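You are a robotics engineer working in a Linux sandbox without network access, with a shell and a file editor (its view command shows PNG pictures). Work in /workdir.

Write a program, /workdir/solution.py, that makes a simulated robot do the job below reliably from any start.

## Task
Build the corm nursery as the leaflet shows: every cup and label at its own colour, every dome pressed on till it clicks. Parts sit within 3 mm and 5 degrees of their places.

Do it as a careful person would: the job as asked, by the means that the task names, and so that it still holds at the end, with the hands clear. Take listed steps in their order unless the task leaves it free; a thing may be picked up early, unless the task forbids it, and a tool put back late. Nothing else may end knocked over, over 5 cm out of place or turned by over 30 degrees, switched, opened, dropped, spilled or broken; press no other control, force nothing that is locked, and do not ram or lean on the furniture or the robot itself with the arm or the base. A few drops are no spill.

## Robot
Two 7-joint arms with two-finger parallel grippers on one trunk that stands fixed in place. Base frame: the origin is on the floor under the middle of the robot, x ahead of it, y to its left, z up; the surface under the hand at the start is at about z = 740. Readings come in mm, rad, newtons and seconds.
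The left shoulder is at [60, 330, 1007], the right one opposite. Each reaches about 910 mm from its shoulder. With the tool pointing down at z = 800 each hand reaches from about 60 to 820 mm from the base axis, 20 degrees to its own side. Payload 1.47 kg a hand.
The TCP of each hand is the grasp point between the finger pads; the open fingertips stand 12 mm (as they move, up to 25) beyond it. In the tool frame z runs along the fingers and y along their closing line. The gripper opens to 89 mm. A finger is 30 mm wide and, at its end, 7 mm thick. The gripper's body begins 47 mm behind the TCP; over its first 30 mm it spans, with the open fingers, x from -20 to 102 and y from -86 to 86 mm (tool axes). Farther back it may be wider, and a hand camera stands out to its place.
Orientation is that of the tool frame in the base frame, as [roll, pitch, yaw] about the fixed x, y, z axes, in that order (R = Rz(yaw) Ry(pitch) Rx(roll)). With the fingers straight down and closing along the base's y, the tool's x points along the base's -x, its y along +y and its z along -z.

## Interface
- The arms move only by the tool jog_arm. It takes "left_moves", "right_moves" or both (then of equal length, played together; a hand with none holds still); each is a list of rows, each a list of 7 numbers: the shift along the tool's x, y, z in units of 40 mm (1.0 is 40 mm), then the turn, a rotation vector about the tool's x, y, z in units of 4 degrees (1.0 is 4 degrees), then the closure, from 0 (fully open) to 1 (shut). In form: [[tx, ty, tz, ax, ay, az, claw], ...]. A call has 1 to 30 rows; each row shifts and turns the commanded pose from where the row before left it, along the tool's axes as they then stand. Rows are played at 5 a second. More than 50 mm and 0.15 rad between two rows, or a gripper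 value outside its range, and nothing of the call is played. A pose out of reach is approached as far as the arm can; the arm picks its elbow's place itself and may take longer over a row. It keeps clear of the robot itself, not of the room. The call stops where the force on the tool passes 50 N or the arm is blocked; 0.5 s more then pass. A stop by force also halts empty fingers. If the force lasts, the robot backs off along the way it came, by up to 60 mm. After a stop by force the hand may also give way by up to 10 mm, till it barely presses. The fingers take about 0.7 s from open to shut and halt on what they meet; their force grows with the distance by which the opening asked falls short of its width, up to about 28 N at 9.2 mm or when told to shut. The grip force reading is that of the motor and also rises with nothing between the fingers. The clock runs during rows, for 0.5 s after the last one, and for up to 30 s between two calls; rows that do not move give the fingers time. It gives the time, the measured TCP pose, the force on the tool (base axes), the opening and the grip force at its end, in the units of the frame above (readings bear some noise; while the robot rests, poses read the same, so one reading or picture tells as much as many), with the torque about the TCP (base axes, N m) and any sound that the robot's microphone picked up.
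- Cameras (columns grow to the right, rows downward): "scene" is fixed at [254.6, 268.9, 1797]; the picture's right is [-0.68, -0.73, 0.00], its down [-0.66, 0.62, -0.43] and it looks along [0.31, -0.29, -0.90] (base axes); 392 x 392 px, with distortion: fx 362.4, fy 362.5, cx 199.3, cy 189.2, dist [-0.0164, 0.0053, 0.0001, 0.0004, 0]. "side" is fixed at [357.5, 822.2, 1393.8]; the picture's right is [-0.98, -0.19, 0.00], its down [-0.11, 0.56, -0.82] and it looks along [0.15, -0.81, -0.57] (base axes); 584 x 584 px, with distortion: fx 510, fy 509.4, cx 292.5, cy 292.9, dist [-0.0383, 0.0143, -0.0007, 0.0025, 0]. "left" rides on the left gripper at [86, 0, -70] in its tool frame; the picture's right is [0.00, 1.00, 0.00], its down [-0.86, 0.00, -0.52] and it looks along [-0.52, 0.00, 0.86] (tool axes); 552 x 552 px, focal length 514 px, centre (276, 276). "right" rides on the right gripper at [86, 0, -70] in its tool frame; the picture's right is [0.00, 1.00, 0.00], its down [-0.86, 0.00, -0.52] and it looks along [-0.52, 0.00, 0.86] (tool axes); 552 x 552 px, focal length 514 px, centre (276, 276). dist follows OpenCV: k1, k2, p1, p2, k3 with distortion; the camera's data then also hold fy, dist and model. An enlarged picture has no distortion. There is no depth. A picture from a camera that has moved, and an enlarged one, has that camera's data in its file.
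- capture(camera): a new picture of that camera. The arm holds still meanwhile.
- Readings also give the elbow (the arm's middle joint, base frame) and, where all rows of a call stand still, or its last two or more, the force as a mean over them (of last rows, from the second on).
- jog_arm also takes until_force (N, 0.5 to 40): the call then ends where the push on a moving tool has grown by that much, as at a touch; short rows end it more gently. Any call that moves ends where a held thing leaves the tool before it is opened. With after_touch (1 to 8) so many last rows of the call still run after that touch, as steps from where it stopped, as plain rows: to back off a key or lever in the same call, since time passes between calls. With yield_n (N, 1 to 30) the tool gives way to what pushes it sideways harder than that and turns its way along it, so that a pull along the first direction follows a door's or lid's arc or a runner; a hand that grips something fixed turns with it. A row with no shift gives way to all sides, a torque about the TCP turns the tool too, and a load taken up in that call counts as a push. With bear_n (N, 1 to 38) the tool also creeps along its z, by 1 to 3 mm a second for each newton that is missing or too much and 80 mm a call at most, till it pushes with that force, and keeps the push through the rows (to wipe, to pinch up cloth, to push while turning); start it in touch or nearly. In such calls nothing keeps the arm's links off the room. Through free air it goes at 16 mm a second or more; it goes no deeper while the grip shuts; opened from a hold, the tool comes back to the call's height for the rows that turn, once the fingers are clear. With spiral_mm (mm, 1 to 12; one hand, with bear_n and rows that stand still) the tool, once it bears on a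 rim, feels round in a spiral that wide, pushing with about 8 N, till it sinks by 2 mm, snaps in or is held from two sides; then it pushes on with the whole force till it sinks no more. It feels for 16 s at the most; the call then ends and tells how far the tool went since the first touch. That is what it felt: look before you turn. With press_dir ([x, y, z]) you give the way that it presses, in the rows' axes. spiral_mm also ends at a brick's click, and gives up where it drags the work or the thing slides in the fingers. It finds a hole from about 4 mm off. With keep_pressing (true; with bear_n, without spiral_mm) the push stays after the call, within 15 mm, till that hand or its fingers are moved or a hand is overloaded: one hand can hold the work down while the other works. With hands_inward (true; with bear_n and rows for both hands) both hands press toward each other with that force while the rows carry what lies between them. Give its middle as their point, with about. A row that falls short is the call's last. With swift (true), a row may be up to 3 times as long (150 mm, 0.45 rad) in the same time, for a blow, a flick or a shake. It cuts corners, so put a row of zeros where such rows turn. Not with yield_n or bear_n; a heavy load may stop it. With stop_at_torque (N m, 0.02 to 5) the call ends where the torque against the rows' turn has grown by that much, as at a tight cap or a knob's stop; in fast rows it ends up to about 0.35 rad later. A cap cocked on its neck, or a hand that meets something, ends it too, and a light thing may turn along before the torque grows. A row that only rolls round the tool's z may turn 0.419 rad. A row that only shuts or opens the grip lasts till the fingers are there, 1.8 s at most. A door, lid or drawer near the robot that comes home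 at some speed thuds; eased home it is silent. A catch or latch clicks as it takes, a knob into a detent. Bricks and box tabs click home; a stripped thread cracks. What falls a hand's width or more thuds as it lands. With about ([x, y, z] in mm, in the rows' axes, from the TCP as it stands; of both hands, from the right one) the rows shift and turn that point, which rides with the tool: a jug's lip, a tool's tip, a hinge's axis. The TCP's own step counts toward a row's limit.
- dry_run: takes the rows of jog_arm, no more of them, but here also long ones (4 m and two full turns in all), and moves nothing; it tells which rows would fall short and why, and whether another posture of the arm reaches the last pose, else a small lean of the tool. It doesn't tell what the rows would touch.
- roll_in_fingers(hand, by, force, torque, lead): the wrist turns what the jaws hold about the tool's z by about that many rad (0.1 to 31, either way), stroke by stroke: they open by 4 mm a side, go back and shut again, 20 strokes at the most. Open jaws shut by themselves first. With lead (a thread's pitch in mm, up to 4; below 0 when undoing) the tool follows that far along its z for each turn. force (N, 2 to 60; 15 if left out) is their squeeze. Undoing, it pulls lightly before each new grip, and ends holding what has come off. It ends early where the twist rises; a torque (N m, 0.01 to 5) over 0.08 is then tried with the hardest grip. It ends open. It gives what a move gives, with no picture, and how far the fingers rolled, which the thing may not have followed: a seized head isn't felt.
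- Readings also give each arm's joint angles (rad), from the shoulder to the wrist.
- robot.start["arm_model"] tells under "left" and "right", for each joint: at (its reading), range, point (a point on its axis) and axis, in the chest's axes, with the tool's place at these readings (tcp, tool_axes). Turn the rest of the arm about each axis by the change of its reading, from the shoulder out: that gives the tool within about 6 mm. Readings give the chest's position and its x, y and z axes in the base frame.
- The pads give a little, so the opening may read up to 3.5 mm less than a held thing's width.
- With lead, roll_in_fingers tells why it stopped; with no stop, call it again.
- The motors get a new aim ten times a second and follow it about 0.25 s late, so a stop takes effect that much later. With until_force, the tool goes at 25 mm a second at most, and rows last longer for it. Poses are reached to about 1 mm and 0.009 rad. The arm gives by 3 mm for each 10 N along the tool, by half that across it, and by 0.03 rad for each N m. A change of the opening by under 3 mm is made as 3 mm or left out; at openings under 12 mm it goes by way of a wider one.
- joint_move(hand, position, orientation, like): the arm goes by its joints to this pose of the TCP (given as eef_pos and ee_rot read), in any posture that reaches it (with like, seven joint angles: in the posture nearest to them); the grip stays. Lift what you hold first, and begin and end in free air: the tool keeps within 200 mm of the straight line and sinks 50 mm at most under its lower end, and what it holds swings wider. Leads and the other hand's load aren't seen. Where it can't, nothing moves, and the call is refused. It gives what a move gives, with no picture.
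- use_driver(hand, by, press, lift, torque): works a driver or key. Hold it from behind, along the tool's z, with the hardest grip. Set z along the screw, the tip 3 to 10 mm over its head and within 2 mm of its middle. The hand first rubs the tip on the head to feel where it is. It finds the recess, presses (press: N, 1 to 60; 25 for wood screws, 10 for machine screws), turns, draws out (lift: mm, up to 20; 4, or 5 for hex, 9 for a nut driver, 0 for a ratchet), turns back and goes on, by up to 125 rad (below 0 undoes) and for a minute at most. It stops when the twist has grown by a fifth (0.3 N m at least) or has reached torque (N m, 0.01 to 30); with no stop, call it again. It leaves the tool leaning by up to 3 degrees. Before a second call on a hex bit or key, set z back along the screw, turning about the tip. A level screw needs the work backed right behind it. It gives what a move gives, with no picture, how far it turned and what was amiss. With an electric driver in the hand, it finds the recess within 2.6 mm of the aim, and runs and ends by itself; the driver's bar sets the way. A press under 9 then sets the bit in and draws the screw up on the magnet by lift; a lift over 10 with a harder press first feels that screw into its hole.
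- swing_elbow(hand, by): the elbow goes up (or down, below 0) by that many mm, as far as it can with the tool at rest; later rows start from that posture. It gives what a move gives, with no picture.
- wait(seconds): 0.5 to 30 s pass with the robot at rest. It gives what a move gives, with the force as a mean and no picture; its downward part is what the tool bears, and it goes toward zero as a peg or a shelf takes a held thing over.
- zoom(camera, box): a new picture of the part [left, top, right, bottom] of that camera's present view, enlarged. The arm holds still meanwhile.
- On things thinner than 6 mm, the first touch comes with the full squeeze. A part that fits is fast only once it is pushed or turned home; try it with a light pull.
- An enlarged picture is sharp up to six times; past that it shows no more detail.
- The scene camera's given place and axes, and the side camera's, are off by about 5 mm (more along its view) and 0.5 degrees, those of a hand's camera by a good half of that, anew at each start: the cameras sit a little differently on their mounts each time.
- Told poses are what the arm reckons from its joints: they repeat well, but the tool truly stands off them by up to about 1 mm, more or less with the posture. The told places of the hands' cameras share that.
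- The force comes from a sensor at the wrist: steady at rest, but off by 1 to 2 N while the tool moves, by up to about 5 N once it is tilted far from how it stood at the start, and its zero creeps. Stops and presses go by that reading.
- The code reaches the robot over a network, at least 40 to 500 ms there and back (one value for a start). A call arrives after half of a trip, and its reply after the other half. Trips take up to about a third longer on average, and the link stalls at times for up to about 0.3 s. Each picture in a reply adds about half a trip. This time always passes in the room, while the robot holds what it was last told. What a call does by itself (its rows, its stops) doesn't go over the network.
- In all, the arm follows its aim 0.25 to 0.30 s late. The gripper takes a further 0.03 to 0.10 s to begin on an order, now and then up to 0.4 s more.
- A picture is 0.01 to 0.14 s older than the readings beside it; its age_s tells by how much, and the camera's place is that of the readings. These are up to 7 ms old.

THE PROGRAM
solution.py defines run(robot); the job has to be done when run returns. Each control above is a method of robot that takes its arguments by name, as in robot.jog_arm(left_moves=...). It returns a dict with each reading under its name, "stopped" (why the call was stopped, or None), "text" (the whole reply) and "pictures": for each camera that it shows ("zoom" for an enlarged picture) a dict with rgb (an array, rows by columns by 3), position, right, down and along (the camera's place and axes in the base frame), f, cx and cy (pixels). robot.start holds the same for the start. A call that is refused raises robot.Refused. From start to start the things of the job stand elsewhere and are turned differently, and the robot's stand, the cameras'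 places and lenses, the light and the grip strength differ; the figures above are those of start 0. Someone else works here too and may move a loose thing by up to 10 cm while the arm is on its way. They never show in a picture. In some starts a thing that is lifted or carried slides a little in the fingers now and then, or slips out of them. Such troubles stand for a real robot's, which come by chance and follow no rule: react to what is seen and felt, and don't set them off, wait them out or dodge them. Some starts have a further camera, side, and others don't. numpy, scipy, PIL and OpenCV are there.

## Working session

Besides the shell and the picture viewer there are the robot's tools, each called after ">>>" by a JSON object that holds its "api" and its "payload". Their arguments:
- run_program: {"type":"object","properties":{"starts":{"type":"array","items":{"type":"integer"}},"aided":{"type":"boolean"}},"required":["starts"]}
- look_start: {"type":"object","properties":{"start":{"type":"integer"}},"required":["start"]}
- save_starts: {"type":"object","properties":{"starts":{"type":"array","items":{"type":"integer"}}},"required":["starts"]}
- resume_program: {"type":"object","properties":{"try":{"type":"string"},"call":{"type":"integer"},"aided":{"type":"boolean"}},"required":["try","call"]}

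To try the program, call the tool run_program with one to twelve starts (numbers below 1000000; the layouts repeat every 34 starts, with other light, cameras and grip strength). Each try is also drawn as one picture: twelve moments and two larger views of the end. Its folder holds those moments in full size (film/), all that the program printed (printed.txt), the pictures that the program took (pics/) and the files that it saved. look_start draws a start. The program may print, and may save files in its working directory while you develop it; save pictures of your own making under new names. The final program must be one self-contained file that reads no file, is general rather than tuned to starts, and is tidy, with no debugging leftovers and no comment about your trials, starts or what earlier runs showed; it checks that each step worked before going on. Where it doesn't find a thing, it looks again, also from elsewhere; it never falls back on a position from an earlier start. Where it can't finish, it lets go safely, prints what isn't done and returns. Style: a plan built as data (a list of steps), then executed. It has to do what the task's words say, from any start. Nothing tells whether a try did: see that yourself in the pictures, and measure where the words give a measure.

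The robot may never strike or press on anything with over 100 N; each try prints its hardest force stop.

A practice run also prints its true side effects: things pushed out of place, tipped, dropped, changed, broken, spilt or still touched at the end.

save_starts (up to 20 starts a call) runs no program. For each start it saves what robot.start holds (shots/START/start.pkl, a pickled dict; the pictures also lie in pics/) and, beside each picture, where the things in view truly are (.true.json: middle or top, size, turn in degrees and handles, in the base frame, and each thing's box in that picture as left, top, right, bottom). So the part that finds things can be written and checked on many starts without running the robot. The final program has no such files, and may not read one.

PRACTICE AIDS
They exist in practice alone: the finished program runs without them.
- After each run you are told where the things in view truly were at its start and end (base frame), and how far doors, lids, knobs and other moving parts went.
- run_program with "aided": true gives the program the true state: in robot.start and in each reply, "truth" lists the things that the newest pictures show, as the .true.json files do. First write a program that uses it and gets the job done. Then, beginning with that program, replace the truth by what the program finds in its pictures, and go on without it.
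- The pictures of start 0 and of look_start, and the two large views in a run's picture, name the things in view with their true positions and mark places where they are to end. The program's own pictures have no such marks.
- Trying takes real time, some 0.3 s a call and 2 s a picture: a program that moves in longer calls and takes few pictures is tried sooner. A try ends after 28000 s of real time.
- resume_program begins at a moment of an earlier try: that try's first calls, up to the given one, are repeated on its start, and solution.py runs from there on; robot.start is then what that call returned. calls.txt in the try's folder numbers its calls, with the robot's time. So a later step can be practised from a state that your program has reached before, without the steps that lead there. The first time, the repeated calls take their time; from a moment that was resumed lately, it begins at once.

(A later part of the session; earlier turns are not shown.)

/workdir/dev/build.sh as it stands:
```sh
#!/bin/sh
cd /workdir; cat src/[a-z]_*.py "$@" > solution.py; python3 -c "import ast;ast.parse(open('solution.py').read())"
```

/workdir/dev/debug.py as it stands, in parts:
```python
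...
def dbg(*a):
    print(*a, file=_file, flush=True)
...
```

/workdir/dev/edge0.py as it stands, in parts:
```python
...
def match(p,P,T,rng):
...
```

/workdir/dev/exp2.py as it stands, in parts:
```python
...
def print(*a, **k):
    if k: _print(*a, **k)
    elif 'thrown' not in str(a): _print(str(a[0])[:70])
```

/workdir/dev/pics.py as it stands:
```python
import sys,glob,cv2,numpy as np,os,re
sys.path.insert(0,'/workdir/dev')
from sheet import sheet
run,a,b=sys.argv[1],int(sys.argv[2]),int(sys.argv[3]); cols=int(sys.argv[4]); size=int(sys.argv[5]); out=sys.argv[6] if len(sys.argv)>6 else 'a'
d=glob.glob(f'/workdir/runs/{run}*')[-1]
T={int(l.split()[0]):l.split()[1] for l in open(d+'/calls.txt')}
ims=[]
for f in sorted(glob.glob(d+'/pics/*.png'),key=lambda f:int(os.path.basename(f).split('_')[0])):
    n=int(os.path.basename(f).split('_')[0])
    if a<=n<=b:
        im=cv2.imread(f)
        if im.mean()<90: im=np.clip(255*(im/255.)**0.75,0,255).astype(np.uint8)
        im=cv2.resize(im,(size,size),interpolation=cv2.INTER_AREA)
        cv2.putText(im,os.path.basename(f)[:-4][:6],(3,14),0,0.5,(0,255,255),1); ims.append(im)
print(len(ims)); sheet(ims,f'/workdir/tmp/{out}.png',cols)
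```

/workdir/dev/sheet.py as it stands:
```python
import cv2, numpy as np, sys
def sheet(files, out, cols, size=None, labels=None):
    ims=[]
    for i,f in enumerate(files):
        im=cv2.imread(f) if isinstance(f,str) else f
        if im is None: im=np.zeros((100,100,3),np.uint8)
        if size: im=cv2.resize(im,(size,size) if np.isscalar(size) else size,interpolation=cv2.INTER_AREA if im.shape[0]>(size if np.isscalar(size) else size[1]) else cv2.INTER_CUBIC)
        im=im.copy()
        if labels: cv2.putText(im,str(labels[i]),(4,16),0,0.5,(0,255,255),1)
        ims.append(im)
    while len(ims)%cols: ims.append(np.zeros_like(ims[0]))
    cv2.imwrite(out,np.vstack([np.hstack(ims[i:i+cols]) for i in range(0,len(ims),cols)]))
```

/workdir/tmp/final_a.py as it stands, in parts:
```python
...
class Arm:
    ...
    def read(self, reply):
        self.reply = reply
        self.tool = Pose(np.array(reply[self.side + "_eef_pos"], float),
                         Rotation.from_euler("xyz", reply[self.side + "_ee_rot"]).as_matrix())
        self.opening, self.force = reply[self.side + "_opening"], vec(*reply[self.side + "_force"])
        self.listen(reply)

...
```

>>> {"api": "run_program", "payload": {"starts": [110,76,75,51,71,98,105,99], "aided": true}}

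```text
start 110: the simulator could not run this start; take another

start 76: the program ran to its end; ended at 1450 s after 677 calls; force stops 0; side effects: cn cup white0 is still touched; cn dome2 is still touched; picture: runs/050_start76/film.png
truly, at the start (base frame, mm): nursery base middle [550.0, 0.0, 750.0], turned -90.0 degrees; deck leg middle [781.0, -272.0, 760.0], turned -143.0 degrees; deck leg middle [502.0, -379.0, 760.0], turned -155.0 degrees; deck leg middle [645.0, -291.0, 760.0], turned -162.0 degrees; deck leg middle [752.0, -370.0, 760.0], turned -45.0 degrees; cup deck middle [722.0, 0.0, 754.0], turned -90.0 degrees; white corm cup middle [351.0, 107.0, 776.0], turned -98.0 degrees; white corm cup middle [528.0, 312.0, 776.0], turned 146.0 degrees; white corm cup middle [692.0, 184.0, 776.0], turned 174.0 degrees; white name label middle [427.0, 394.0, 787.0], turned -53.0 degrees; purple corm cup middle [395.0, 230.0, 776.0], turned -104.0 degrees; purple corm cup middle [593.0, 215.0, 776.0], turned 142.0 degrees; purple corm cup middle [703.0, 321.0, 776.0], turned -86.0 degrees; purple name label middle [475.0, 430.0, 787.0], turned -53.0 degrees; clear dome middle [356.0, -111.0, 767.0], turned -178.0 degrees; clear dome middle [646.0, -209.0, 767.0], turned 106.0 degrees
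truly, at the end (base frame, mm): nursery base middle [550.0, 0.0, 750.0], turned -90.0 degrees; deck leg middle [495.0, -120.0, 766.0], turned -152.0 degrees; deck leg middle [497.0, 122.0, 766.0], turned 153.0 degrees; deck leg middle [604.0, 121.0, 766.0], turned -144.0 degrees; deck leg middle [603.0, -121.0, 766.0], turned -105.0 degrees; cup deck middle [550.0, 0.0, 791.0], turned -90.0 degrees; white corm cup middle [360.0, -166.0, 805.0], turned 57.0 degrees; white corm cup middle [514.0, -89.0, 789.0], turned -170.0 degrees; white corm cup middle [515.0, 50.0, 789.0], turned 124.0 degrees; white name label middle [427.0, 394.0, 787.0], turned -53.0 degrees; purple corm cup middle [562.0, -66.0, 806.0], turned -138.0 degrees; purple corm cup middle [586.0, -19.0, 789.0], turned 99.0 degrees; purple corm cup middle [586.0, 50.0, 789.0], turned -34.0 degrees; purple name label middle [475.0, 430.0, 787.0], turned -53.0 degrees; clear dome middle [540.0, -42.0, 806.0], turned 42.0 degrees; clear dome middle [514.0, -89.0, 822.0], turned 91.0 degrees
white cup 2 in its ring: the left arm was stopped: stopped in row 26 (
white cup 2 in its ring: the left arm was stopped: stopped in row 2 (l
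white cup 2 in its ring: the left arm was stopped: stopped in row 2 (l
white cup 2 in its ring: the left arm was stopped: stopped in row 2 (l
white cup 2 in its ring: the left arm was stopped: stopped in row 2 (l
white cup 2 in its ring: the left arm was stopped: stopped in row 2 (l
white cup 2 in its ring: the left arm was stopped: stopped in row 2 (l
white cup 2 in its ring: the left arm was stopped: stopped in row 2 (l
white cup 2 in its ring: the left arm was stopped: stopped in row 2 (l
white cup 2 in its ring: the left arm was stopped: stopped in row 2 (l
white cup 2 in its ring: the left arm was stopped: stopped in row 2 (l
white cup 2 in its ring: the left arm was stopped: stopped in row 2 (l
Not done: white cup 2 in its ring; purple cup 3 in its ring; dome on w

start 75: the simulator could not run this start; take another

start 51: the program ran to its end; ended at 2213 s after 941 calls; force stops 0; side effects: cn cup white2 is still touched; cn dome5 is still touched; picture: runs/050_start51/film.png
truly, at the start (base frame, mm): nursery base middle [542.0, 93.0, 750.0], turned -93.0 degrees; deck leg middle [430.0, -101.0, 760.0], turned -168.0 degrees; deck leg middle [810.0, -223.0, 760.0], turned -167.0 degrees; deck leg middle [430.0, -152.0, 760.0], turned -101.0 degrees; deck leg middle [804.0, -183.0, 760.0], turned 162.0 degrees; cup deck middle [709.0, 107.0, 754.0], turned -88.0 degrees; white corm cup middle [516.0, 289.0, 776.0], turned -64.0 degrees; white corm cup middle [626.0, 402.0, 776.0], turned 118.0 degrees; white corm cup middle [721.0, 310.0, 776.0], turned -73.0 degrees; white name label middle [460.0, 486.0, 787.0], turned -117.0 degrees; purple corm cup middle [405.0, 292.0, 776.0], turned 173.0 degrees; purple corm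 cup middle [630.0, 320.0, 776.0], turned -168.0 degrees; purple corm cup middle [674.0, 510.0, 776.0], turned 146.0 degrees; purple name label middle [513.0, 458.0, 787.0], turned -117.0 degrees; clear dome middle [524.0, -191.0, 767.0], turned -9.0 degrees; clear dome middle [556.0, -101.0, 767.0], turned 95.0 degrees
truly, at the end (base frame, mm): nursery base middle [541.0, 93.0, 750.0], turned -92.0 degrees; deck leg middle [482.0, -26.0, 766.0], turned -160.0 degrees; deck leg middle [492.0, 216.0, 766.0], turned -140.0 degrees; deck leg middle [590.0, -30.0, 766.0], turned -55.0 degrees; deck leg middle [600.0, 211.0, 766.0], turned -149.0 degrees; cup deck middle [541.0, 93.0, 791.0], turned -92.0 degrees; white corm cup middle [502.0, 4.0, 789.0], turned -13.0 degrees; white corm cup middle [504.0, 75.0, 789.0], turned -81.0 degrees; white corm cup middle [72.0, 45.0, 765.0], turned -143.0 degrees; white name label middle [460.0, 486.0, 787.0], turned -117.0 degrees; purple corm cup middle [573.0, 1.0, 789.0], turned 76.0 degrees; purple corm cup middle [577.0, 72.0, 789.0], turned 143.0 degrees; purple corm cup middle [580.0, 141.0, 789.0], turned -168.0 degrees; purple name label middle [513.0, 458.0, 787.0], turned -117.0 degrees; clear dome middle [577.0, 72.0, 822.0], turned -4.0 degrees; clear dome middle [580.0, 141.0, 822.0], turned 100.0 degrees
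purple cup 2 in its ring: the cup isn't where it was
dome on purple cup 3: the left arm was stopped: stopped in row 4 (left
white cup 1 in its ring: a cup wasn't found
white cup 1 in its ring: a cup wasn't found
white cup 1 in its ring: a cup wasn't found
white cup 1 in its ring: a cup wasn't found
~~~~~~~~~^^^^^^^^^^^^^^^
  File "solution.py", line 2002, in execute

start 71: the program ran to its end; ended at 2155 s after 866 calls; force stops 0; side effects: cn cup white1 is still touched; cn dome3 is still touched; picture: runs/050_start71/film.png
truly, at the start (base frame, mm): nursery base middle [425.0, -10.0, 750.0], turned 86.0 degrees; deck leg middle [706.0, -259.0, 760.0], turned 112.0 degrees; deck leg middle [465.0, -231.0, 760.0], turned 34.0 degrees; deck leg middle [390.0, -214.0, 760.0], turned -8.0 degrees; deck leg middle [713.0, -344.0, 760.0], turned -142.0 degrees; cup deck middle [712.0, -13.0, 754.0], turned -90.0 degrees; white corm cup middle [509.0, 194.0, 776.0], turned 111.0 degrees; white corm cup middle [629.0, 262.0, 776.0], turned -88.0 degrees; white corm cup middle [751.0, 191.0, 776.0], turned -82.0 degrees; white name label middle [593.0, 419.0, 787.0], turned -102.0 degrees; purple corm cup middle [407.0, 278.0, 776.0], turned -165.0 degrees; purple corm cup middle [669.0, 174.0, 776.0], turned 10.0 degrees; purple corm cup middle [744.0, 273.0, 776.0], turned -169.0 degrees; purple name label middle [651.0, 407.0, 787.0], turned -102.0 degrees; clear dome middle [541.0, -207.0, 767.0], turned 18.0 degrees; clear dome middle [625.0, -208.0, 767.0], turned -1.0 degrees
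truly, at the end (base frame, mm): nursery base middle [424.0, -11.0, 750.0], turned 87.0 degrees; deck leg middle [377.0, 113.0, 766.0], turned 70.0 degrees; deck leg middle [471.0, -135.0, 766.0], turned 51.0 degrees; deck leg middle [364.0, -129.0, 766.0], turned -2.0 degrees; deck leg middle [485.0, 106.0, 766.0], turned 178.0 degrees; cup deck middle [424.0, -11.0, 791.0], turned -93.0 degrees; white corm cup middle [388.0, -30.0, 789.0], turned -173.0 degrees; white corm cup middle [-58.0, -42.0, 765.0], turned 1.0 degrees; white corm cup middle [383.0, -99.0, 789.0], turned 115.0 degrees; white name label middle [593.0, 419.0, 787.0], turned -102.0 degrees; purple corm cup middle [455.0, -104.0, 789.0], turned 142.0 degrees; purple corm cup middle [459.0, -34.0, 789.0], turned -59.0 degrees; purple corm cup middle [463.0, 36.0, 789.0], turned -149.0 degrees; purple name label middle [651.0, 407.0, 787.0], turned -102.0 degrees; clear dome middle [459.0, -34.0, 822.0], turned -1.0 degrees; clear dome middle [463.0, 36.0, 822.0], turned -21.0 degrees
white cup 2 in its ring: the cup isn't where it was
white cup 1 in its ring: a cup wasn't found
white cup 1 in its ring: a cup wasn't found
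white cup 1 in its ring: a cup wasn't found
~~~~~~~~~^^^^^^^^^^^^^^^
  File "solution.py", line 2002, in execute

start 98: the program ran to its end; ended at 2073 s after 847 calls; force stops 0; side effects: none; picture: runs/050_start98/film.png
truly, at the start (base frame, mm): nursery base middle [522.0, -3.0, 750.0], turned -89.0 degrees; deck leg middle [383.0, -79.0, 760.0], turned -38.0 degrees; deck leg middle [574.0, -191.0, 760.0], turned 23.0 degrees; deck leg middle [429.0, -300.0, 760.0], turned -180.0 degrees; deck leg middle [754.0, -256.0, 760.0], turned -79.0 degrees; cup deck middle [713.0, -11.0, 754.0], turned -93.0 degrees; white corm cup middle [366.0, 164.0, 776.0], turned 2.0 degrees; white corm cup middle [642.0, 298.0, 776.0], turned 129.0 degrees; white corm cup middle [745.0, 178.0, 776.0], turned -175.0 degrees; white name label middle [458.0, 362.0, 787.0], turned -67.0 degrees; purple corm cup middle [426.0, 246.0, 776.0], turned 8.0 degrees; purple corm cup middle [664.0, 181.0, 776.0], turned -119.0 degrees; purple corm cup middle [731.0, 308.0, 776.0], turned 140.0 degrees; purple name label middle [513.0, 386.0, 787.0], turned -67.0 degrees; clear dome middle [377.0, -219.0, 767.0], turned 133.0 degrees; clear dome middle [496.0, -222.0, 767.0], turned 72.0 degrees
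truly, at the end (base frame, mm): nursery base middle [522.0, -3.0, 750.0], turned -89.0 degrees; deck leg middle [465.0, 116.0, 766.0], turned -7.0 degrees; deck leg middle [578.0, -123.0, 766.0], turned 28.0 degrees; deck leg middle [470.0, -125.0, 766.0], turned -167.0 degrees; deck leg middle [573.0, 119.0, 766.0], turned -49.0 degrees; cup deck middle [521.0, -3.0, 791.0], turned -89.0 degrees; white corm cup middle [486.0, -24.0, 789.0], turned 79.0 degrees; white corm cup middle [483.0, 46.0, 789.0], turned 80.0 degrees; white corm cup middle [452.0, -294.0, 765.0], turned 87.0 degrees; white name label middle [458.0, 362.0, 787.0], turned -67.0 degrees; purple corm cup middle [564.0, -104.0, 802.0], turned 34.0 degrees; purple corm cup middle [558.0, -22.0, 789.0], turned -168.0 degrees; purple corm cup middle [568.0, 43.0, 802.0], turned -156.0 degrees; purple name label middle [513.0, 386.0, 787.0], turned -67.0 degrees; clear dome middle [558.0, -22.0, 822.0], turned 134.0 degrees; clear dome middle [587.0, 37.0, 828.0], turned 85.0 degrees
dome on purple cup 1: the dome isn't where it was
white cup 3 in its ring: a dome wasn't found
~~~~~~~~~^^^^^^^^^^^^^^^
  File "solution.py", line 2002, in execute

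start 105: the program ran to its end; ended at 2404 s after 946 calls; force stops 0; side effects: cn dome1 is still touched; picture: runs/050_start105/film.png
truly, at the start (base frame, mm): nursery base middle [425.0, -10.0, 750.0], turned 86.0 degrees; deck leg middle [706.0, -259.0, 760.0], turned 112.0 degrees; deck leg middle [465.0, -231.0, 760.0], turned 34.0 degrees; deck leg middle [390.0, -214.0, 760.0], turned -8.0 degrees; deck leg middle [713.0, -344.0, 760.0], turned -142.0 degrees; cup deck middle [712.0, -12.0, 754.0], turned -90.0 degrees; white corm cup middle [509.0, 194.0, 776.0], turned 111.0 degrees; white corm cup middle [628.0, 262.0, 776.0], turned -88.0 degrees; white corm cup middle [751.0, 191.0, 776.0], turned -82.0 degrees; white name label middle [592.0, 419.0, 787.0], turned -102.0 degrees; purple corm cup middle [407.0, 278.0, 776.0], turned -165.0 degrees; purple corm cup middle [669.0, 174.0, 776.0], turned 10.0 degrees; purple corm cup middle [744.0, 273.0, 776.0], turned -169.0 degrees; purple name label middle [651.0, 407.0, 787.0], turned -102.0 degrees; clear dome middle [541.0, -207.0, 767.0], turned 18.0 degrees; clear dome middle [625.0, -208.0, 767.0], turned -1.0 degrees
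truly, at the end (base frame, mm): nursery base middle [425.0, -10.0, 750.0], turned 87.0 degrees; deck leg middle [486.0, 108.0, 766.0], turned 69.0 degrees; deck leg middle [364.0, -127.0, 766.0], turned 38.0 degrees; deck leg middle [378.0, 114.0, 766.0], turned 30.0 degrees; deck leg middle [472.0, -133.0, 766.0], turned 150.0 degrees; cup deck middle [425.0, -10.0, 791.0], turned -93.0 degrees; white corm cup middle [388.0, -28.0, 789.0], turned -170.0 degrees; white corm cup middle [392.0, 42.0, 789.0], turned -50.0 degrees; white corm cup middle [384.0, -98.0, 789.0], turned -95.0 degrees; white name label middle [592.0, 419.0, 787.0], turned -102.0 degrees; purple corm cup middle [942.0, -409.0, 765.0], turned 144.0 degrees; purple corm cup middle [460.0, -32.0, 789.0], turned -61.0 degrees; purple corm cup middle [464.0, 38.0, 789.0], turned -83.0 degrees; purple name label middle [651.0, 407.0, 787.0], turned -102.0 degrees; clear dome middle [460.0, -32.0, 822.0], turned -4.0 degrees; clear dome middle [170.0, 32.0, 755.0], turned 124.0 degrees
white cup 1 in its ring: no hand gets both to a capped cup and to its 
purple cup 3 in its ring: no hand gets both to a capped cup and to its
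~~~~~~~~~^^^^^^^^^^^^^^^
  File "solution.py", line 2002, in execute

start 99: the program ran to its end; ended at 2022 s after 929 calls; force stops 1, the hardest at 50 N; side effects: cn deck is still touched; picture: runs/050_start99/film.png
truly, at the start (base frame, mm): nursery base middle [461.0, 113.0, 750.0], turned 95.0 degrees; deck leg middle [738.0, -69.0, 760.0], turned -120.0 degrees; deck leg middle [520.0, -174.0, 760.0], turned 89.0 degrees; deck leg middle [785.0, -210.0, 760.0], turned 154.0 degrees; deck leg middle [557.0, -207.0, 760.0], turned 0.0 degrees; cup deck middle [722.0, 100.0, 754.0], turned -90.0 degrees; white corm cup middle [599.0, 186.0, 776.0], turned 102.0 degrees; white corm cup middle [625.0, 385.0, 776.0], turned 149.0 degrees; white corm cup middle [697.0, 304.0, 776.0], turned 174.0 degrees; white name label middle [430.0, 468.0, 787.0], turned -67.0 degrees; purple corm cup middle [387.0, 317.0, 776.0], turned 156.0 degrees; purple corm cup middle [623.0, 305.0, 776.0], turned -101.0 degrees; purple corm cup middle [749.0, 382.0, 776.0], turned 72.0 degrees; purple name label middle [485.0, 491.0, 787.0], turned -67.0 degrees; clear dome middle [497.0, -112.0, 767.0], turned 98.0 degrees; clear dome middle [621.0, -95.0, 767.0], turned 57.0 degrees
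truly, at the end (base frame, mm): nursery base middle [461.0, 115.0, 750.0], turned 95.0 degrees; deck leg middle [418.0, -10.0, 766.0], turned -100.0 degrees; deck leg middle [397.0, 231.0, 766.0], turned 151.0 degrees; deck leg middle [525.0, -1.0, 766.0], turned 139.0 degrees; deck leg middle [504.0, 240.0, 766.0], turned 39.0 degrees; cup deck middle [461.0, 115.0, 791.0], turned -85.0 degrees; white corm cup middle [433.0, 23.0, 789.0], turned 53.0 degrees; white corm cup middle [426.0, 92.0, 789.0], turned 151.0 degrees; white corm cup middle [420.0, 161.0, 789.0], turned -137.0 degrees; white name label middle [430.0, 468.0, 787.0], turned -67.0 degrees; purple corm cup middle [504.0, 28.0, 789.0], turned 174.0 degrees; purple corm cup middle [499.0, 98.0, 789.0], turned -97.0 degrees; purple corm cup middle [493.0, 167.0, 789.0], turned 105.0 degrees; purple name label middle [485.0, 491.0, 787.0], turned -67.0 degrees; clear dome middle [499.0, 98.0, 822.0], turned 143.0 degrees; clear dome middle [624.0, 44.0, 765.0], turned 94.0 degrees
look over the finished nursery: the right arm was stopped: stopped in 
look over the finished nursery: a dome was heard to come loose
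~~~~~~~~~^^^^^^^^^^^^^^^
  File "solution.py", line 2002, in execute
```

```bash
cd /workdir && dev/build.sh; cat > tmp/an.py <<'EOF'
import glob,re,ast,collections
S=collections.defaultdict(collections.Counter)
for d in sorted(glob.glob('runs/050_*')):
    try: L=open(d+'/dbg.txt').read().splitlines()
    except: print(d,'none'); continue
    out=[]
    for l in L:
        if l.startswith('CYCLE'):
            p=l.split(); mv=ast.literal_eval(l.split('moved ')[1]); cups=[m for m in mv if m[0]!='clear ']
            k='-' if not mv else ('1' if len(cups)<=1 else 'M')
            if any(m[2]>10 for m in mv): k='T'
            S[p[2]][k]+=1; out.append(f'{p[2]}:{p[4]}{k}')
        if l.startswith('SLOW'):
            a=ast.literal_eval(l.split('before ')[1].split(' release')[0]); c=ast.literal_eval(l.split('release ')[1])
            out.append(f'S{l.split()[3][0]}({len(a)},{len(c)})')
            if a or c: print('   ',d[-4:],l[:330])
        if l.startswith('HELPER'): out.append('\n   '+l)
    print(d,' '.join(out))
for k,v in S.items(): print(k,dict(v))
EOF
python3 tmp/an.py
```

```text
    t105 SLOW in18 right helped before [] release [('white ', [-49, -36, 49], 1, -3)]
    t105 SLOW in18 left alone before [('white ', [-187, -37, 36], 134, 20), ('clear ', [-24, -257, 15], 6, -8)] release []
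runs/050_start105 
   HELPER in18 left [-86.  -0.  48.] [ 0.6 -1.4 16.5] Sh(0,1) Sh(0,0) Sh(0,0) Sh(0,0) Sh(0,0) Sh(0,0) in18:01 in18:1- in18:21 in18:3- in18:4- in18:5T Sa(0,0) 
   HELPER in18 left [-83.  -1.  44.] [ 0.7 -2.  14.5] Sa(2,0)
    t110 SLOW in18 left alone before [('white ', [-284, -93, 25], 241, 47), ('white ', [24, -41, 48], 6, -114), ('white ', [-51, -40, 63], 13, 32), ('purple', [91, 36, 49], 3, 19), ('purple', [21, 36, 49], 5, 4), ('clear ', [91, 36, 82], 2, 19)] release [('white ', [22, -37, 49], 5, -2), ('white ', [-49, -41, 63], 2, 2), ('purple', [90, 
runs/050_start110 
   HELPER in18 left [-85.  -1.  48.] [-1.2  0.6 20.3] Sh(0,0) Sh(0,0) Sh(0,0) Sh(0,0) Sh(0,0) Sh(0,0) in18:0- in18:1- in18:2T Sa(6,4)
runs/050_start51 
   HELPER in18 left [-85.  -1.  48.] [ 1.3 -0.4 17.5] Sh(0,0) Sh(0,0) Sh(0,0) Sh(0,0) Sh(0,0) Sh(0,0) in18:0- in18:1- in18:2T Sa(0,0)
    rt71 SLOW in18 left alone before [('white ', [21, -37, 49], 6, -1)] release []
runs/050_start71 
   HELPER in18 left [-84.  -0.  46.] [-1.2 -0.4 19.1] Sh(0,0) Sh(0,0) Sh(0,0) Sh(0,0) Sh(0,0) Sh(0,0) in18:0- in18:1- in18:2- in18:3M Sa(1,0)
runs/050_start75 
   HELPER in18 left [-85.   1.  48.] [ 0.1  0.2 17.7] Sh(0,0) Sh(0,0) Sh(0,0) Sh(0,0) Sh(0,0) Sh(0,0) in18:0- in18:1- in18:2- in18:3- in18:4- in18:51 in18:0T Sa(0,0)
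    rt76 SLOW in18 right helped before [] release [('white ', [59, -191, 25], 159, -145), ('white ', [89, -37, 49], 1, -16), ('white ', [-51, -37, 49], 0, 11), ('purple', [90, 35, 49], 1, -2), ('purple', [20, 34, 49], 1, -2), ('purple', [-50, 34, 49], 2, 5), ('clear ', [89, -37, 82], 1, -16)]
runs/050_start76 
   HELPER in18 left [-85.   0.  48.] [ 0.  -0.1 17.3] Sh(0,0) Sh(0,0) Sh(0,0) Sh(0,0) Sh(0,7) Sh(0,0) in18:0- in18:1- in18:2- in18:3T Sa(0,0)
    rt98 SLOW in18 right helped before [] release [('white ', [90, -37, 49], 1, -3), ('purple', [18, 36, 49], 2, -8), ('purple', [-51, 36, 49], 1, 3), ('clear ', [18, 36, 82], 2, -8), ('clear ', [-51, 36, 82], 1, 4)]
    rt98 SLOW in18 left alone before [('white ', [19, -37, 49], 0, -3), ('white ', [-51, -38, 49], 1, 20), ('white ', [289, -76, 25], 205, 8), ('purple', [101, 40, 62], 15, 45), ('purple', [19, 35, 49], 3, 22), ('purple', [-46, 47, 62], 1, 3), ('clear ', [19, 35, 82], 4, 23), ('clear ', [-39, 66, 88], 2, 4)] release []
runs/050_start98 
   HELPER in18 left [-85.   0.  48.] [-0.6  0.4 17.8] Sh(0,0) Sh(0,0) Sh(0,0) Sh(0,0) Sh(0,5) Sh(0,0) in18:0T Sa(8,0)
    rt99 SLOW edge18 left alone before [('white ', [20, -38, 49], 1, -2), ('white ', [-49, -38, 49], 1, 69), ('purple', [91, 34, 49], 1, 24), ('purple', [20, 35, 49], 3, 68), ('purple', [-293, 323, 25], 380, -88), ('clear ', [20, 35, 82], 3, 68)] release []
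    rt99 SLOW edge18 right alone before [('purple', [-50, 37, 49], 69, 130)] release []
    rt99 SLOW edge18 right helped before [('purple', [90, 35, 49], 1, -2)] release []
runs/050_start99 
   HELPER in18 left [-85.  -1.  48.] [ 1.3 -0.7 14.9] Sh(0,0) Sh(0,0) Sh(0,0) Sh(0,0) Sh(0,0) Sh(0,0) in18:0M in18:11 in18:2- in18:3- in18:4- in18:5- in18:0- in18:1- in18:2- in18:3- in18:4- in18:5- Sa(0,0) 
   HELPER edge18 left [-118.   -0.   48.] [-0.9  0.4 18.8] edge18:0- Sa(6,0) 
   HELPER edge18 right [120.  -1.  49.] [ 0.3 -0.5 19.2] Sa(1,0) 
   HELPER edge18 left [-118.   -1.   48.] [-1.4  0.1 16.5] Sh(1,0) edge18:2- edge18:3- edge18:4- edge18:5- edge18:0M edge18:1- edge18:2- edge18:3- edge18:4- edge18:5- Sa(0,0) 
   HELPER in8 left [-86.  -1.  48.] [-0.5 -0.6  9.2] in8:01 in8:1-
in18 {'1': 4, '-': 28, 'T': 6, 'M': 2}
edge18 {'-': 10, 'M': 1}
in8 {'1': 1, '-': 1}
```

```bash
cd /workdir && for s in 76 98; do echo == $s; grep -A28 "press_home \['dome on purple cup 2" runs/050_start$s/dbg.txt | grep -v "^    t[0-9]* [0-9]*r  .*op 0.0 $" | cut -c1-170 | head -24; done;  echo == 105; grep -A28 "press_home \['dome on white cup 1" runs/050_start105/dbg.txt | grep -v "^    t[0-9]* [0-9]*r  .*op 0.0 $" | cut -c1-170 | head -20; echo == 110 quiet;  grep -A28 "press_home \['dome on purple cup 2" runs/050_start110/dbg.txt | grep -v "^    t[0-9]* [0-9]*r  .*op 0.0 $" | cut -c1-170 | head -20
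```

```text
== 76
press_home ['dome on purple cup 2 pressed till it clicks']
  look 75 right (581.0 -21.7 916.8 yaw -0.2 lean 0.3) q[0.5 0.5 -0.0 1.5 0.0 1.1 0.5]
    fit v75 deck (551.8 -1.1 777.0 yaw -90.2 lean 0.0) d [0.3 0.2 0. ] r [0. 0. 0.] m 0.67
    fit v75 dome (587.6 -20.2 795.2 yaw -90.2 lean 0.0) d [0.4 0.  1.2] r [ 0. -0. -0.] m 0.80
    t926 16r unti3.0 (587.4 -21.5 874.8 yaw -0.2 lean 0.1) off [-0.1  0.   9.4] F [-0.2, -0.3, 0.9] op 0.0 ['touch']
    t928 lean 8.0 (586.9 -21.9 874.7 yaw -0.2 lean 0.4) push [0.3 0.2 5. ]
    t930 lean 14.0 (586.1 -22.0 874.5 yaw -0.2 lean 0.8) push [ 0.8  0.  11.9]
    t932 lean 18.0 (586.0 -22.4 874.2 yaw -0.2 lean 1.1) push [-0.3  0.  15.7]
    t934 7r  (586.2 -22.3 873.3 yaw -0.2 lean 1.4) off [ 4.2  2.5 16.1] F [1.8, 1.0, 18.6] op 0.0 ['heard: snap'][0.5 0.5 -0.0 1.6 0.0 1.0 0.5]
    t934 lean 22.0 (586.2 -22.3 873.3 yaw -0.2 lean 1.4) push [ 1.7  1.  18.7]
    t937 lean 9.4 (586.9 -21.9 873.5 yaw -0.2 lean 0.7) push [-1.  -1.1 12.9]
    t940 lean 6.2 (587.0 -21.9 873.5 yaw -0.2 lean 0.5) push [-0.4 -0.1  7.9]
    t943 lean 3.4 (587.3 -21.7 873.6 yaw -0.2 lean 0.2) push [-1.  -0.8  4.6]
    t946 lean 1.6 (586.8 -22.0 873.6 yaw -0.2 lean 0.3) push [0.8 0.4 2.7]
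    t949 lean 0.6 (586.9 -21.9 873.6 yaw -0.2 lean 0.1) push [ 0.1 -0.1  2.4]
    t951 lean 0.4 (587.9 -21.8 874.2 yaw -0.2 lean 0.1) push [ 0.1 -0.1 -0.1]
    t953 lean -1.6 (588.9 -22.1 875.4 yaw -0.2 lean 0.1) push [0.2 0.  0. ]
SLOW in18 right helped before [] release [('white ', [59, -191, 25], 159, -145), ('white ', [89, -37, 49], 1, -16), ('white ', [-51, -37, 49], 0, 11), ('purple', [90, 35,
   CUPS 0 0 -146 | 0 0 100 | 0 0 -31 | 0 0 -171 | -24 90 60 | 0 0 124
press_home ['dome on purple cup 3 pressed till it clicks']
  look 76 right (582.3 -91.1 917.2 yaw -0.2 lean 0.1) q[0.5 0.4 -0.0 1.7 0.0 1.1 0.4]
    fit v76 deck (550.0 -1.1 777.0 yaw -90.2 lean 0.0) d [-0.5 -0.   0. ] r [-0. -0. -0.] m 0.79
    fit v76 dome (585.8 -91.6 794.9 yaw -90.2 lean 0.2) d [0.7 0.2 0.9] r [ 0.1 -0.1 -0. ] m 0.71
    t965 16r unti3.0 (585.8 -91.4 874.6 yaw -0.2 lean 0.1) off [ 0.2 -0.   9.2] F [0.0, -0.3, 0.4] op 0.0 ['touch']
== 98
press_home ['dome on purple cup 2 pressed till it clicks']
  look 88 right (553.0 -24.6 917.2 yaw 1.1 lean 0.1) q[0.6 0.4 -0.0 1.6 0.0 1.1 0.5]
    fit v88 deck (523.0 -4.5 777.0 yaw -88.9 lean 0.0) d [0.7 0.3 0. ] r [ 0.  0. -0.] m 0.66
    fit v88 dome (558.7 -23.9 794.4 yaw -88.9 lean 0.4) d [ 0.4 -0.2  0.4] r [ 0.1 -0.4 -0. ] m 0.75
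    t1049 16r unti3.0 (559.9 -24.0 875.1 yaw 1.1 lean 0.3) off [0.5 0.1 9.8] F [-0.4, -0.3, 0.6] op 0.0 ['touch']
    t1052 lean 8.0 (559.7 -24.1 875.0 yaw 1.1 lean 0.6) push [ 0.2 -0.1  5.5]
    t1054 lean 14.0 (559.4 -24.2 874.8 yaw 1.1 lean 1.0) push [ 0.  -0.4 12.4]
    t1056 lean 18.0 (558.9 -24.4 874.2 yaw 1.1 lean 1.2) push [-0.4 -0.3 16.1]
    t1058 6r  (558.8 -24.7 873.2 yaw 1.1 lean 1.5) off [ 4.3  3.  15. ] F [0.5, 1.3, 19.1] op 0.0 ['heard: snap'][0.6 0.5 -0.0 1.7 0.0 0.9 0.5]
    t1058 lean 22.0 (558.8 -24.7 873.2 yaw 1.1 lean 1.5) push [ 0.9  1.5 19.3]
    t1061 lean 9.7 (559.0 -24.3 873.3 yaw 1.1 lean 0.9) push [ 0.3 -0.3 12.7]
    t1064 lean 6.1 (559.2 -24.3 873.3 yaw 1.1 lean 0.7) push [ 0.2 -0.3  7.9]
    t1067 lean 3.4 (559.6 -24.2 873.5 yaw 1.1 lean 0.4) push [-0.3 -0.2  4.9]
    t1070 lean 1.8 (559.6 -24.6 873.5 yaw 1.1 lean 0.3) push [-0.2  0.5  2.6]
    t1072 lean 0.5 (559.4 -24.8 873.5 yaw 1.1 lean 0.2) push [-0.2 -0.4  1. ]
    t1075 lean -0.3 (559.3 -24.5 874.6 yaw 1.1 lean 0.3) push [-0.1 -0.3  0.1]
    t1077 lean -1.4 (559.5 -24.7 875.5 yaw 1.1 lean 0.3) push [ 0.1 -0.1  0. ]
SLOW in18 right helped before [] release [('white ', [90, -37, 49], 1, -3), ('purple', [18, 36, 49], 2, -8), ('purple', [-51, 36, 49], 1, 3), ('clear ', [18, 36, 82], 2, 
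   CUPS 0 0 -30 | 0 0 -166 | 0 0 -166 | 0 0 24 | 0 0 42 | 0 0 70
press_home ['dome on purple cup 3 pressed till it clicks']
  look 89 right (555.3 -94.0 917.1 yaw 1.2 lean 0.1) q[0.5 0.3 -0.0 1.8 0.0 1.0 0.4]
    fit v89 deck (522.3 -3.8 777.0 yaw -88.8 lean 0.0) d [-0.7  0.  -0. ] r [-0.  -0.   0.1] m 0.78
    fit v89 dome (559.6 -93.1 794.2 yaw -88.8 lean 0.9) d [ 1.  -0.1  0.2] r [-0.1 -0.9 -0. ] m 0.68
    t1089 16r unti3.0 (560.7 -92.7 875.0 yaw 1.2 lean 0.1) off [ 0.6  0.4 10. ] F [-0.3, -0.3, 0.6] op 0.0 ['touch']
== 105
press_home ['dome on white cup 1 pressed till it clicks']
  look 75 right (389.2 41.1 917.5 yaw 26.7 lean 0.2) q[0.7 0.1 0.1 2.0 -0.0 1.0 0.4]
    fit v75 deck (425.9 -9.7 777.0 yaw -93.7 lean 0.0) d [-0.1 -0.1 -0. ] r [-0.  -0.  -0.1] m 0.85
    fit v75 dome (391.7 42.1 795.3 yaw -93.7 lean 0.5) d [0.5 0.1 1.3] r [-0.4  0.2 -0. ] m 0.73
    t851 16r unti3.0 (392.9 43.1 874.9 yaw 26.2 lean 0.2) off [-0.3  0.5  9.7] F [-0.7, -0.2, 0.3] op 0.0 ['touch']
    t853 lean 8.0 (393.3 43.2 874.8 yaw 26.3 lean 0.5) push [-1.5 -0.7  8.2]
    t856 lean 14.0 (392.8 43.1 874.7 yaw 26.2 lean 0.7) push [-0.1 -0.8 11.7]
    t858 lean 18.0 (392.5 42.8 874.4 yaw 26.2 lean 1.0) push [-0.8 -0.5 17.2]
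    t860 6r  (392.7 42.5 873.7 yaw 26.2 lean 1.3) off [ 4.8  4.7 13.8] F [-0.1, 0.3, 19.6] op 0.0 ['heard: snap'][0.7 0.2 0.1 2.1 -0.0 0.8 0.4]
    t860 lean 22.0 (392.7 42.5 873.7 yaw 26.2 lean 1.3) push [ 0.4  0.3 20. ]
    t863 lean 10.1 (392.7 42.5 873.8 yaw 26.2 lean 0.9) push [ 1.5  0.1 11. ]
    t866 lean 5.2 (392.9 42.4 873.8 yaw 26.2 lean 0.7) push [0.2 1.3 5.4]
    t869 lean 2.1 (392.9 42.6 873.8 yaw 26.2 lean 0.4) push [0.7 0.2 2.9]
    t872 lean 0.7 (392.8 42.6 873.8 yaw 26.2 lean 0.3) push [0.8 0.3 2.5]
    t874 lean 0.5 (393.3 42.6 875.0 yaw 26.2 lean 0.2) push [ 0.  -0.2  0. ]
    t876 lean -1.5 (394.2 43.1 875.8 yaw 26.2 lean 0.2) push [ 0.  -0.2 -0.1]
SLOW in18 right helped before [] release [('white ', [-49, -36, 49], 1, -3)]
   CUPS 0 0 151 | 0 0 -34 | 0 0 -123 | 0 0 -76 | 0 0 160 | 0 0 -154
press_home ['dome on white cup 2 pressed till it clicks']
  look 76 right (383.9 -27.8 917.8 yaw 6.5 lean 0.1) q[0.6 -0.0 0.1 2.2 0.0 0.9 0.6]
== 110 quiet
press_home ['dome on purple cup 2 pressed till it clicks']
  look 75 right (582.6 -19.5 916.4 yaw 0.0 lean 0.0) q[0.5 0.5 -0.0 1.5 0.0 1.1 0.5]
    fit v75 deck (553.2 0.4 777.0 yaw -90.2 lean 0.0) d [ 0.4 -0.  -0. ] r [ 0.  0. -0.] m 0.73
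    fit v75 dome (588.5 -19.8 794.6 yaw -90.2 lean 0.3) d [ 0.3 -0.1  0.6] r [-0.1 -0.3  0. ] m 0.78
    t898 16r unti3.0 (588.5 -19.5 874.4 yaw -0.5 lean 0.0) off [-0.5  0.1  9.2] F [0.9, -0.2, 0.0] op 0.0 ['touch']
    t900 lean 8.0 (588.5 -19.5 874.3 yaw -0.5 lean 0.3) push [-0.4 -0.8  5.4]
    t902 lean 14.0 (587.8 -19.9 874.1 yaw -0.5 lean 0.8) push [ 0.7  0.  11.5]
    t904 lean 18.0 (587.7 -20.4 873.9 yaw -0.4 lean 1.0) push [-0.3  0.3 16.5]
    t906 6r  (587.9 -20.2 873.2 yaw -0.5 lean 1.1) off [ 4.9  3.  16.1] F [0.6, -0.3, 18.4] op 0.0 ['heard: snap'][0.5 0.6 -0.0 1.6 0.0 1.0 0.5]
    t906 lean 22.0 (587.9 -20.2 873.2 yaw -0.5 lean 1.1) push [-0.3 -0.6 19.1]
    t909 lean 9.6 (587.7 -20.3 873.3 yaw -0.5 lean 0.8) push [ 1.4  0.5 11.5]
    t912 lean 5.4 (588.3 -20.2 873.3 yaw -0.4 lean 0.4) push [-1.   0.1  7.6]
    t914 lean 3.3 (588.4 -20.0 873.3 yaw -0.5 lean 0.3) push [-0.9 -1.   5.4]
    t917 lean 2.1 (587.7 -20.3 873.3 yaw -0.5 lean 0.1) push [0.8 0.1 2.3]
    t920 lean 0.4 (587.7 -20.4 873.3 yaw -0.5 lean 0.1) push [0.6 0.1 2.5]
    t922 lean 0.5 (588.2 -20.3 874.2 yaw -0.5 lean 0.0) push [-0.1 -0.5 -0.1]
    t924 lean -1.6 (588.3 -20.5 875.0 yaw -0.5 lean 0.0) push [ 0.2 -0.4 -0.3]
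SLOW in18 right helped before [] release []
   CUPS 0 0 -144 | 0 0 104 | 0 0 -36 | 0 0 -48 | 0 0 -164 | 0 0 113
press_home ['dome on purple cup 3 pressed till it clicks']
```

```bash
cd /workdir && cat > tmp/an2.py <<'EOF'
import glob,re,numpy as np
np.set_printoptions(precision=2,suppress=True,linewidth=200)
rel=[]
for d in sorted(glob.glob('runs/048_*')+glob.glob('runs/050_*')):
    L=open(d+'/dbg.txt').read().splitlines(); cur=None; side=None
    for l in L:
        m=re.match(r'\s+look \d+ (\w+)',l)
        if m: side=m.group(1)
        if 'heard: snap' in l: cur=[]; rel.append((d[-8:],side,cur)); continue
        m=re.match(r'\s+t\d+ lean (\S+) \((\S+) (\S+) (\S+) yaw \S+ lean (\S+)\) push \[(.*)\]',l)
        if m and cur is not None:
            cur.append([float(m.group(i)) for i in range(1,6)]+[float(x) for x in m.group(6).split()])
        elif not l.startswith('    t'): cur=None
rows=[];last=[]
for d,side,c in rel:
    c=np.array(c); sh=np.array([60,330 if side=='left' else -330]); o=c[0,1:3]-sh; o/=np.linalg.norm(o); t=np.array([-o[1],o[0]])
    for a,b in zip(c,c[1:]):
        rows.append([a[7],b[7],b[0],(b[1:3]-a[1:3])@o,(b[1:3]-a[1:3])@t,b[3]-a[3],a[5:7]@o,a[5:7]@t,b[5:7]@o,b[5:7]@t,b[4]-a[4]])
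rows=np.array(rows); print(len(rel))
print('N0 N1 aim | d_out d_tan dz | F0out F0tan F1out F1tan dlean')
for lo,hi in ((15,40),(9,15),(6,9),(3.5,6),(2,3.5),(1,2),(0.4,1),(-2,0.4)):
    r=rows[(rows[:,0]>lo)&(rows[:,0]<=hi)]
    for name,q in (('loaded',r[r[:,1]>0.4]),('free',r[r[:,1]<=0.4])):
        if len(q): print(f'{lo}-{hi} {name} n{len(q)} mean',q.mean(0),'\n                 sd',q.std(0))
r=rows[(rows[:,1]>0.4)&(rows[:,1]<3.5)]; print('ratio',np.percentile(np.hypot(r[:,8],r[:,9])/r[:,1],[10,25,50,75,90]))
EOF
python3 tmp/an2.py; grep -n -B22 -m1 "blocked" runs/050_start76/dbg.txt | cut -c1-260; grep -A12 -m1 "blocked" runs/050_start76/dbg.txt | cut -c1-330
```

```text
97
N0 N1 aim | d_out d_tan dz | F0out F0tan F1out F1tan dlean
15-40 loaded n97 mean [19.24 12.25  9.68  0.2   0.    0.04  0.79 -0.04  0.27 -0.05 -0.44] 
                 sd [0.87 0.9  0.48 0.26 0.11 0.07 0.99 0.4  1.08 0.46 0.14]
9-15 loaded n101 mean [12.15  7.21  5.78  0.11 -0.02  0.03  0.2  -0.04  0.11  0.01 -0.27] 
                 sd [1.   1.21 0.55 0.26 0.11 0.06 1.12 0.46 0.89 0.44 0.12]
6-9 loaded n76 mean [ 7.54  4.31  3.25  0.07 -0.01  0.05 -0.07 -0.03 -0.12  0.02 -0.18] 
                 sd [0.78 0.97 0.42 0.28 0.13 0.07 0.79 0.44 0.68 0.42 0.12]
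3.5-6 loaded n91 mean [ 4.81  2.93  1.74  0.05 -0.    0.02  0.04  0.03 -0.16  0.03 -0.09] 
                 sd [0.72 0.69 0.4  0.33 0.23 0.09 0.79 0.44 0.63 0.37 0.12]
3.5-6 free n3 mean [ 4.    0.27  1.3  -0.19 -0.01  0.07 -0.9  -0.04 -0.03 -0.14  0.  ] 
                 sd [0.22 0.12 0.14 0.18 0.01 0.05 0.35 0.06 0.31 0.15 0.  ]
2-3.5 loaded n48 mean [ 2.92  1.65  0.71  0.07 -0.1   0.05  0.2  -0.   -0.2  -0.04 -0.06] 
                 sd [0.34 0.96 0.2  0.4  0.31 0.22 0.64 0.32 0.38 0.22 0.11]
2-3.5 free n67 mean [ 2.68  0.1   0.57  0.1   0.03  0.49 -0.28  0.03 -0.05 -0.    0.01] 
                 sd [0.32 0.19 0.18 0.47 0.31 0.51 0.52 0.37 0.2  0.22 0.06]
1-2 free n2 mean [ 2.    0.1   0.2   0.    0.    0.   -0.16  0.13 -0.12  0.12  0.  ] 
                 sd [0.   0.3  0.   0.   0.   0.   0.01 0.03 0.1  0.11 0.  ]
0.4-1 loaded n5 mean [ 0.74  0.72 -0.48  0.15  0.04  0.42  0.14  0.03  0.17  0.08  0.  ] 
                 sd [0.16 0.17 0.1  0.26 0.13 0.56 0.08 0.05 0.13 0.08 0.  ]
0.4-1 free n25 mean [ 0.62  0.12 -0.54  0.39  0.06  0.52 -0.11  0.01 -0.02 -0.09  0.01] 
                 sd [0.16 0.17 0.09 0.47 0.45 0.51 0.28 0.24 0.22 0.22 0.03]
-2-0.4 loaded n2 mean [ 0.35  0.5  -1.15  0.05 -0.04  1.15 -0.13  0.15 -0.07  0.08  0.  ] 
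                 sd [0.05 0.   0.05 0.02 0.1  0.05 0.13 0.15 0.07 0.08 0.  ]
-2-0.4 free n95 mean [ 0.1  -0.06 -1.4   0.2  -0.04  1.03 -0.04 -0.03 -0.03 -0.01 -0.  ] 
                 sd [0.19 0.19 0.19 0.43 0.38 0.28 0.21 0.22 0.21 0.23 0.02]
ratio [0.09 0.16 0.26 0.34 0.45]
704-    fit v109+ capped cup (329.9 -41.8 763.9 yaw -30.3 lean 89.6) d [-28.1  18.2   1.9] r [ 23.7  87.3 -23.8] m 0.78
705-search ['cup', 'purple']
706-   hints [(576, -80, 810, 0.7), (474, 430, 792, 0.25)]
707-  look 113 right (580.1 -84.7 941.5 yaw -48.9 lean 12.2) q[0.7 0.3 -0.2 1.7 -0.2 1.1 1.4]
708-  look 114 right (544.8 -95.2 936.6 yaw 25.9 lean 29.9) q[0.6 0.0 -0.1 2.4 -0.0 0.3 0.0]
709-  look 115 right (575.0 -74.3 941.2 yaw 100.8 lean 12.1) q[0.5 0.3 -0.1 1.7 0.3 1.1 -1.5]
710-  look 116 right (605.0 -66.3 936.9 yaw 25.7 lean 0.2) q[0.7 0.5 -0.3 1.5 0.1 1.2 -0.1]
711-   hints [(574, -78, 807, 0.7)]
712-   pose from [574. -78. 807.] 97s
713-    fit v113+ cup (586.5 -93.9 805.5 yaw -47.8 lean 90.0) d [ 12.5 -15.9  -1.5] r [-99.   43.9  99. ] m 0.56
714-   pose from [574. -78. 807.] 22s
715-    fit v113+ capped cup (586.4 -93.9 805.3 yaw 132.1 lean 89.8) d [ 12.4 -15.9  -1.7] r [-98.7  43.8  99.1] m 0.71
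716-choose_way ['white cup 2 in its ring']
717-  left cost 47.0 (329.9 -41.8 763.9 yaw -30.3 lean 89.6) pick (366.7 -63.3 777.6 yaw -30.3 lean 9.6) DETOUR rel 80 low 24 gap 18 aside 0.0
718-pick 
719-    t1369 3r  (519.9 620.2 1109.8 yaw 19.9 lean 0.1) off [-0.1  0.2 -0.3] F [0.7, 0.7, 0.5] op 88.3 
720-  look 117 left (367.4 -63.8 822.7 yaw -30.1 lean 9.7) q[0.8 0.4 0.1 1.9 0.0 1.0 0.4]
721-    fit v117 capped cup (330.7 -40.7 763.9 yaw -30.1 lean 89.6) d [ 0.1 -0.3  0. ] r [-0.  -0.   0.2] m 0.90
722-    t1376 3r  (367.6 -62.6 822.6 yaw -30.4 lean 9.7) off [ 0.1 -0.5 -0. ] F [0.8, 0.5, 0.7] op 67.6 
723-    t1379 10r unti5.0 (368.5 -62.4 777.4 yaw -30.4 lean 9.7) off [ 0.9 -0.1 -0.2] F [0.8, 0.5, 0.7] op 67.6 
724-    t1381 3r  (368.5 -62.3 777.4 yaw -30.4 lean 9.7) off [ 0.9 -0.  -0.2] F [0.9, 0.5, 0.8] op 49.2 
725-set_down 
726:    t1391 26r  (356.2 -147.0 815.1 yaw -71.6 lean 77.7) off [0.5 0.5 6.4] F [0.3, 1.5, -0.7] op 49.2 ['the left forearm leant on something, up to 55 N', 'hardest press of base, trunk or arm so far: 42 N', 'stopped in row 26 (left hand): the arm was blocked
    t1391 26r  (356.2 -147.0 815.1 yaw -71.6 lean 77.7) off [0.5 0.5 6.4] F [0.3, 1.5, -0.7] op 49.2 ['the left forearm leant on something, up to 55 N', 'hardest press of base, trunk or arm so far: 42 N', 'stopped in row 26 (left hand): the arm was blocked (forearm on something outside); the commanded pose is now the measured on
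!! set_down: the left arm was stopped: stopped in row 26 (left hand): the arm was blocked (forearm on something outside); the commanded pose is now the measured one
empty_hands 
set_down 
    t1396 7r  (357.1 -148.2 814.7 yaw -72.3 lean 77.6) off [ 1.2 39.2  6. ] F [0.4, 1.7, -0.6] op 49.2 ['the left forearm leant on something, up to 47 N', 'hardest press of base, trunk or arm so far: 42 N', 'stopped in row 2 (left hand): the arm was blocked (forearm on something outside); the commanded pose is now the measured o
!! set_down: the left arm was stopped: stopped in row 2 (left hand): the arm was blocked (forearm on something outside); the commanded pose is now the measured one
empty_hands 
set_down 
    t1402 7r  (358.2 -148.5 814.3 yaw -72.8 lean 77.5) off [ 2.1 38.9  5.6] F [0.4, 1.4, -0.6] op 49.2 ['the left forearm leant on something, up to 50 N', 'hardest press of base, trunk or arm so far: 42 N', 'stopped in row 2 (left hand): the arm was blocked (forearm on something outside); the commanded pose is now the measured o
!! set_down: the left arm was stopped: stopped in row 2 (left hand): the arm was blocked (forearm on something outside); the commanded pose is now the measured one
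empty_hands 
set_down 
    t1407 7r  (358.2 -149.3 813.0 yaw -72.8 lean 77.3) off [ 2.  38.   4.3] F [0.2, 1.6, -0.6] op 49.2 ['the left forearm leant on something, up to 43 N', 'hardest press of base, trunk or arm so far: 42 N', 'stopped in row 2 (left hand): the arm was blocked (hand on something outside); the commanded pose is now the measured one'
```

```bash
cd /workdir && grep -n -B12 -A3 -m1 "!! .*stopped" runs/050_start99/dbg.txt | cut -c1-300; python3 dev/pics.py 049_start108 1225 1300 4 380 a; python3 dev/pics.py 049_start110 838 1075 8 200 b; tail -45 runs/049_start108/calls.txt | tr '\n' ';'
```

```text
11
50
1160 2713.8 s jog_arm;1161 2715.2 s jog_arm;1162 2718.2 s joint_move;1163 2720.8 s jog_arm;1164 2721.1 s capture;1165 2725.7 s jog_arm;1166 2725.9 s capture;1167 2730.5 s jog_arm;1168 2730.7 s capture;1169 2735.1 s jog_arm;1170 2735.4 s capture;1171 2768.7 s jog_arm;1172 2768.9 s capture;1173 2770.8 s jog_arm;1174 2774.2 s jog_arm;1175 2775.7 s jog_arm;1176 2784.6 s jog_arm;1177 2789.2 s jog_arm;1178 2792.9 s jog_arm;1179 2796.6 s jog_arm;1180 2800.3 s jog_arm;1181 2804.7 s jog_arm;1182 2808.3 s jog_arm;1183 2814.2 s jog_arm;1184 2814.4 s capture;1185 2816.4 s jog_arm;1186 2819.0 s jog_arm;1187 2820.6 s jog_arm;1188 2825.6 s jog_arm;1189 2829.2 s jog_arm;1190 2830.4 s jog_arm;1191 2834.3 s jog_arm;1192 2835.3 s jog_arm;1193 2840.4 s jog_arm;1194 2841.4 s jog_arm;1195 2846.1 s jog_arm;1196 2850.4 s jog_arm;1197 2850.6 s capture;1198 2852.4 s jog_arm;1199 2855.2 s jog_arm;1200 2856.7 s jog_arm;1201 2858.3 s jog_arm;1202 2860.8 s jog_arm;1203 2864.5 s joint_move;1204 2866.5 s jog_arm;
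```

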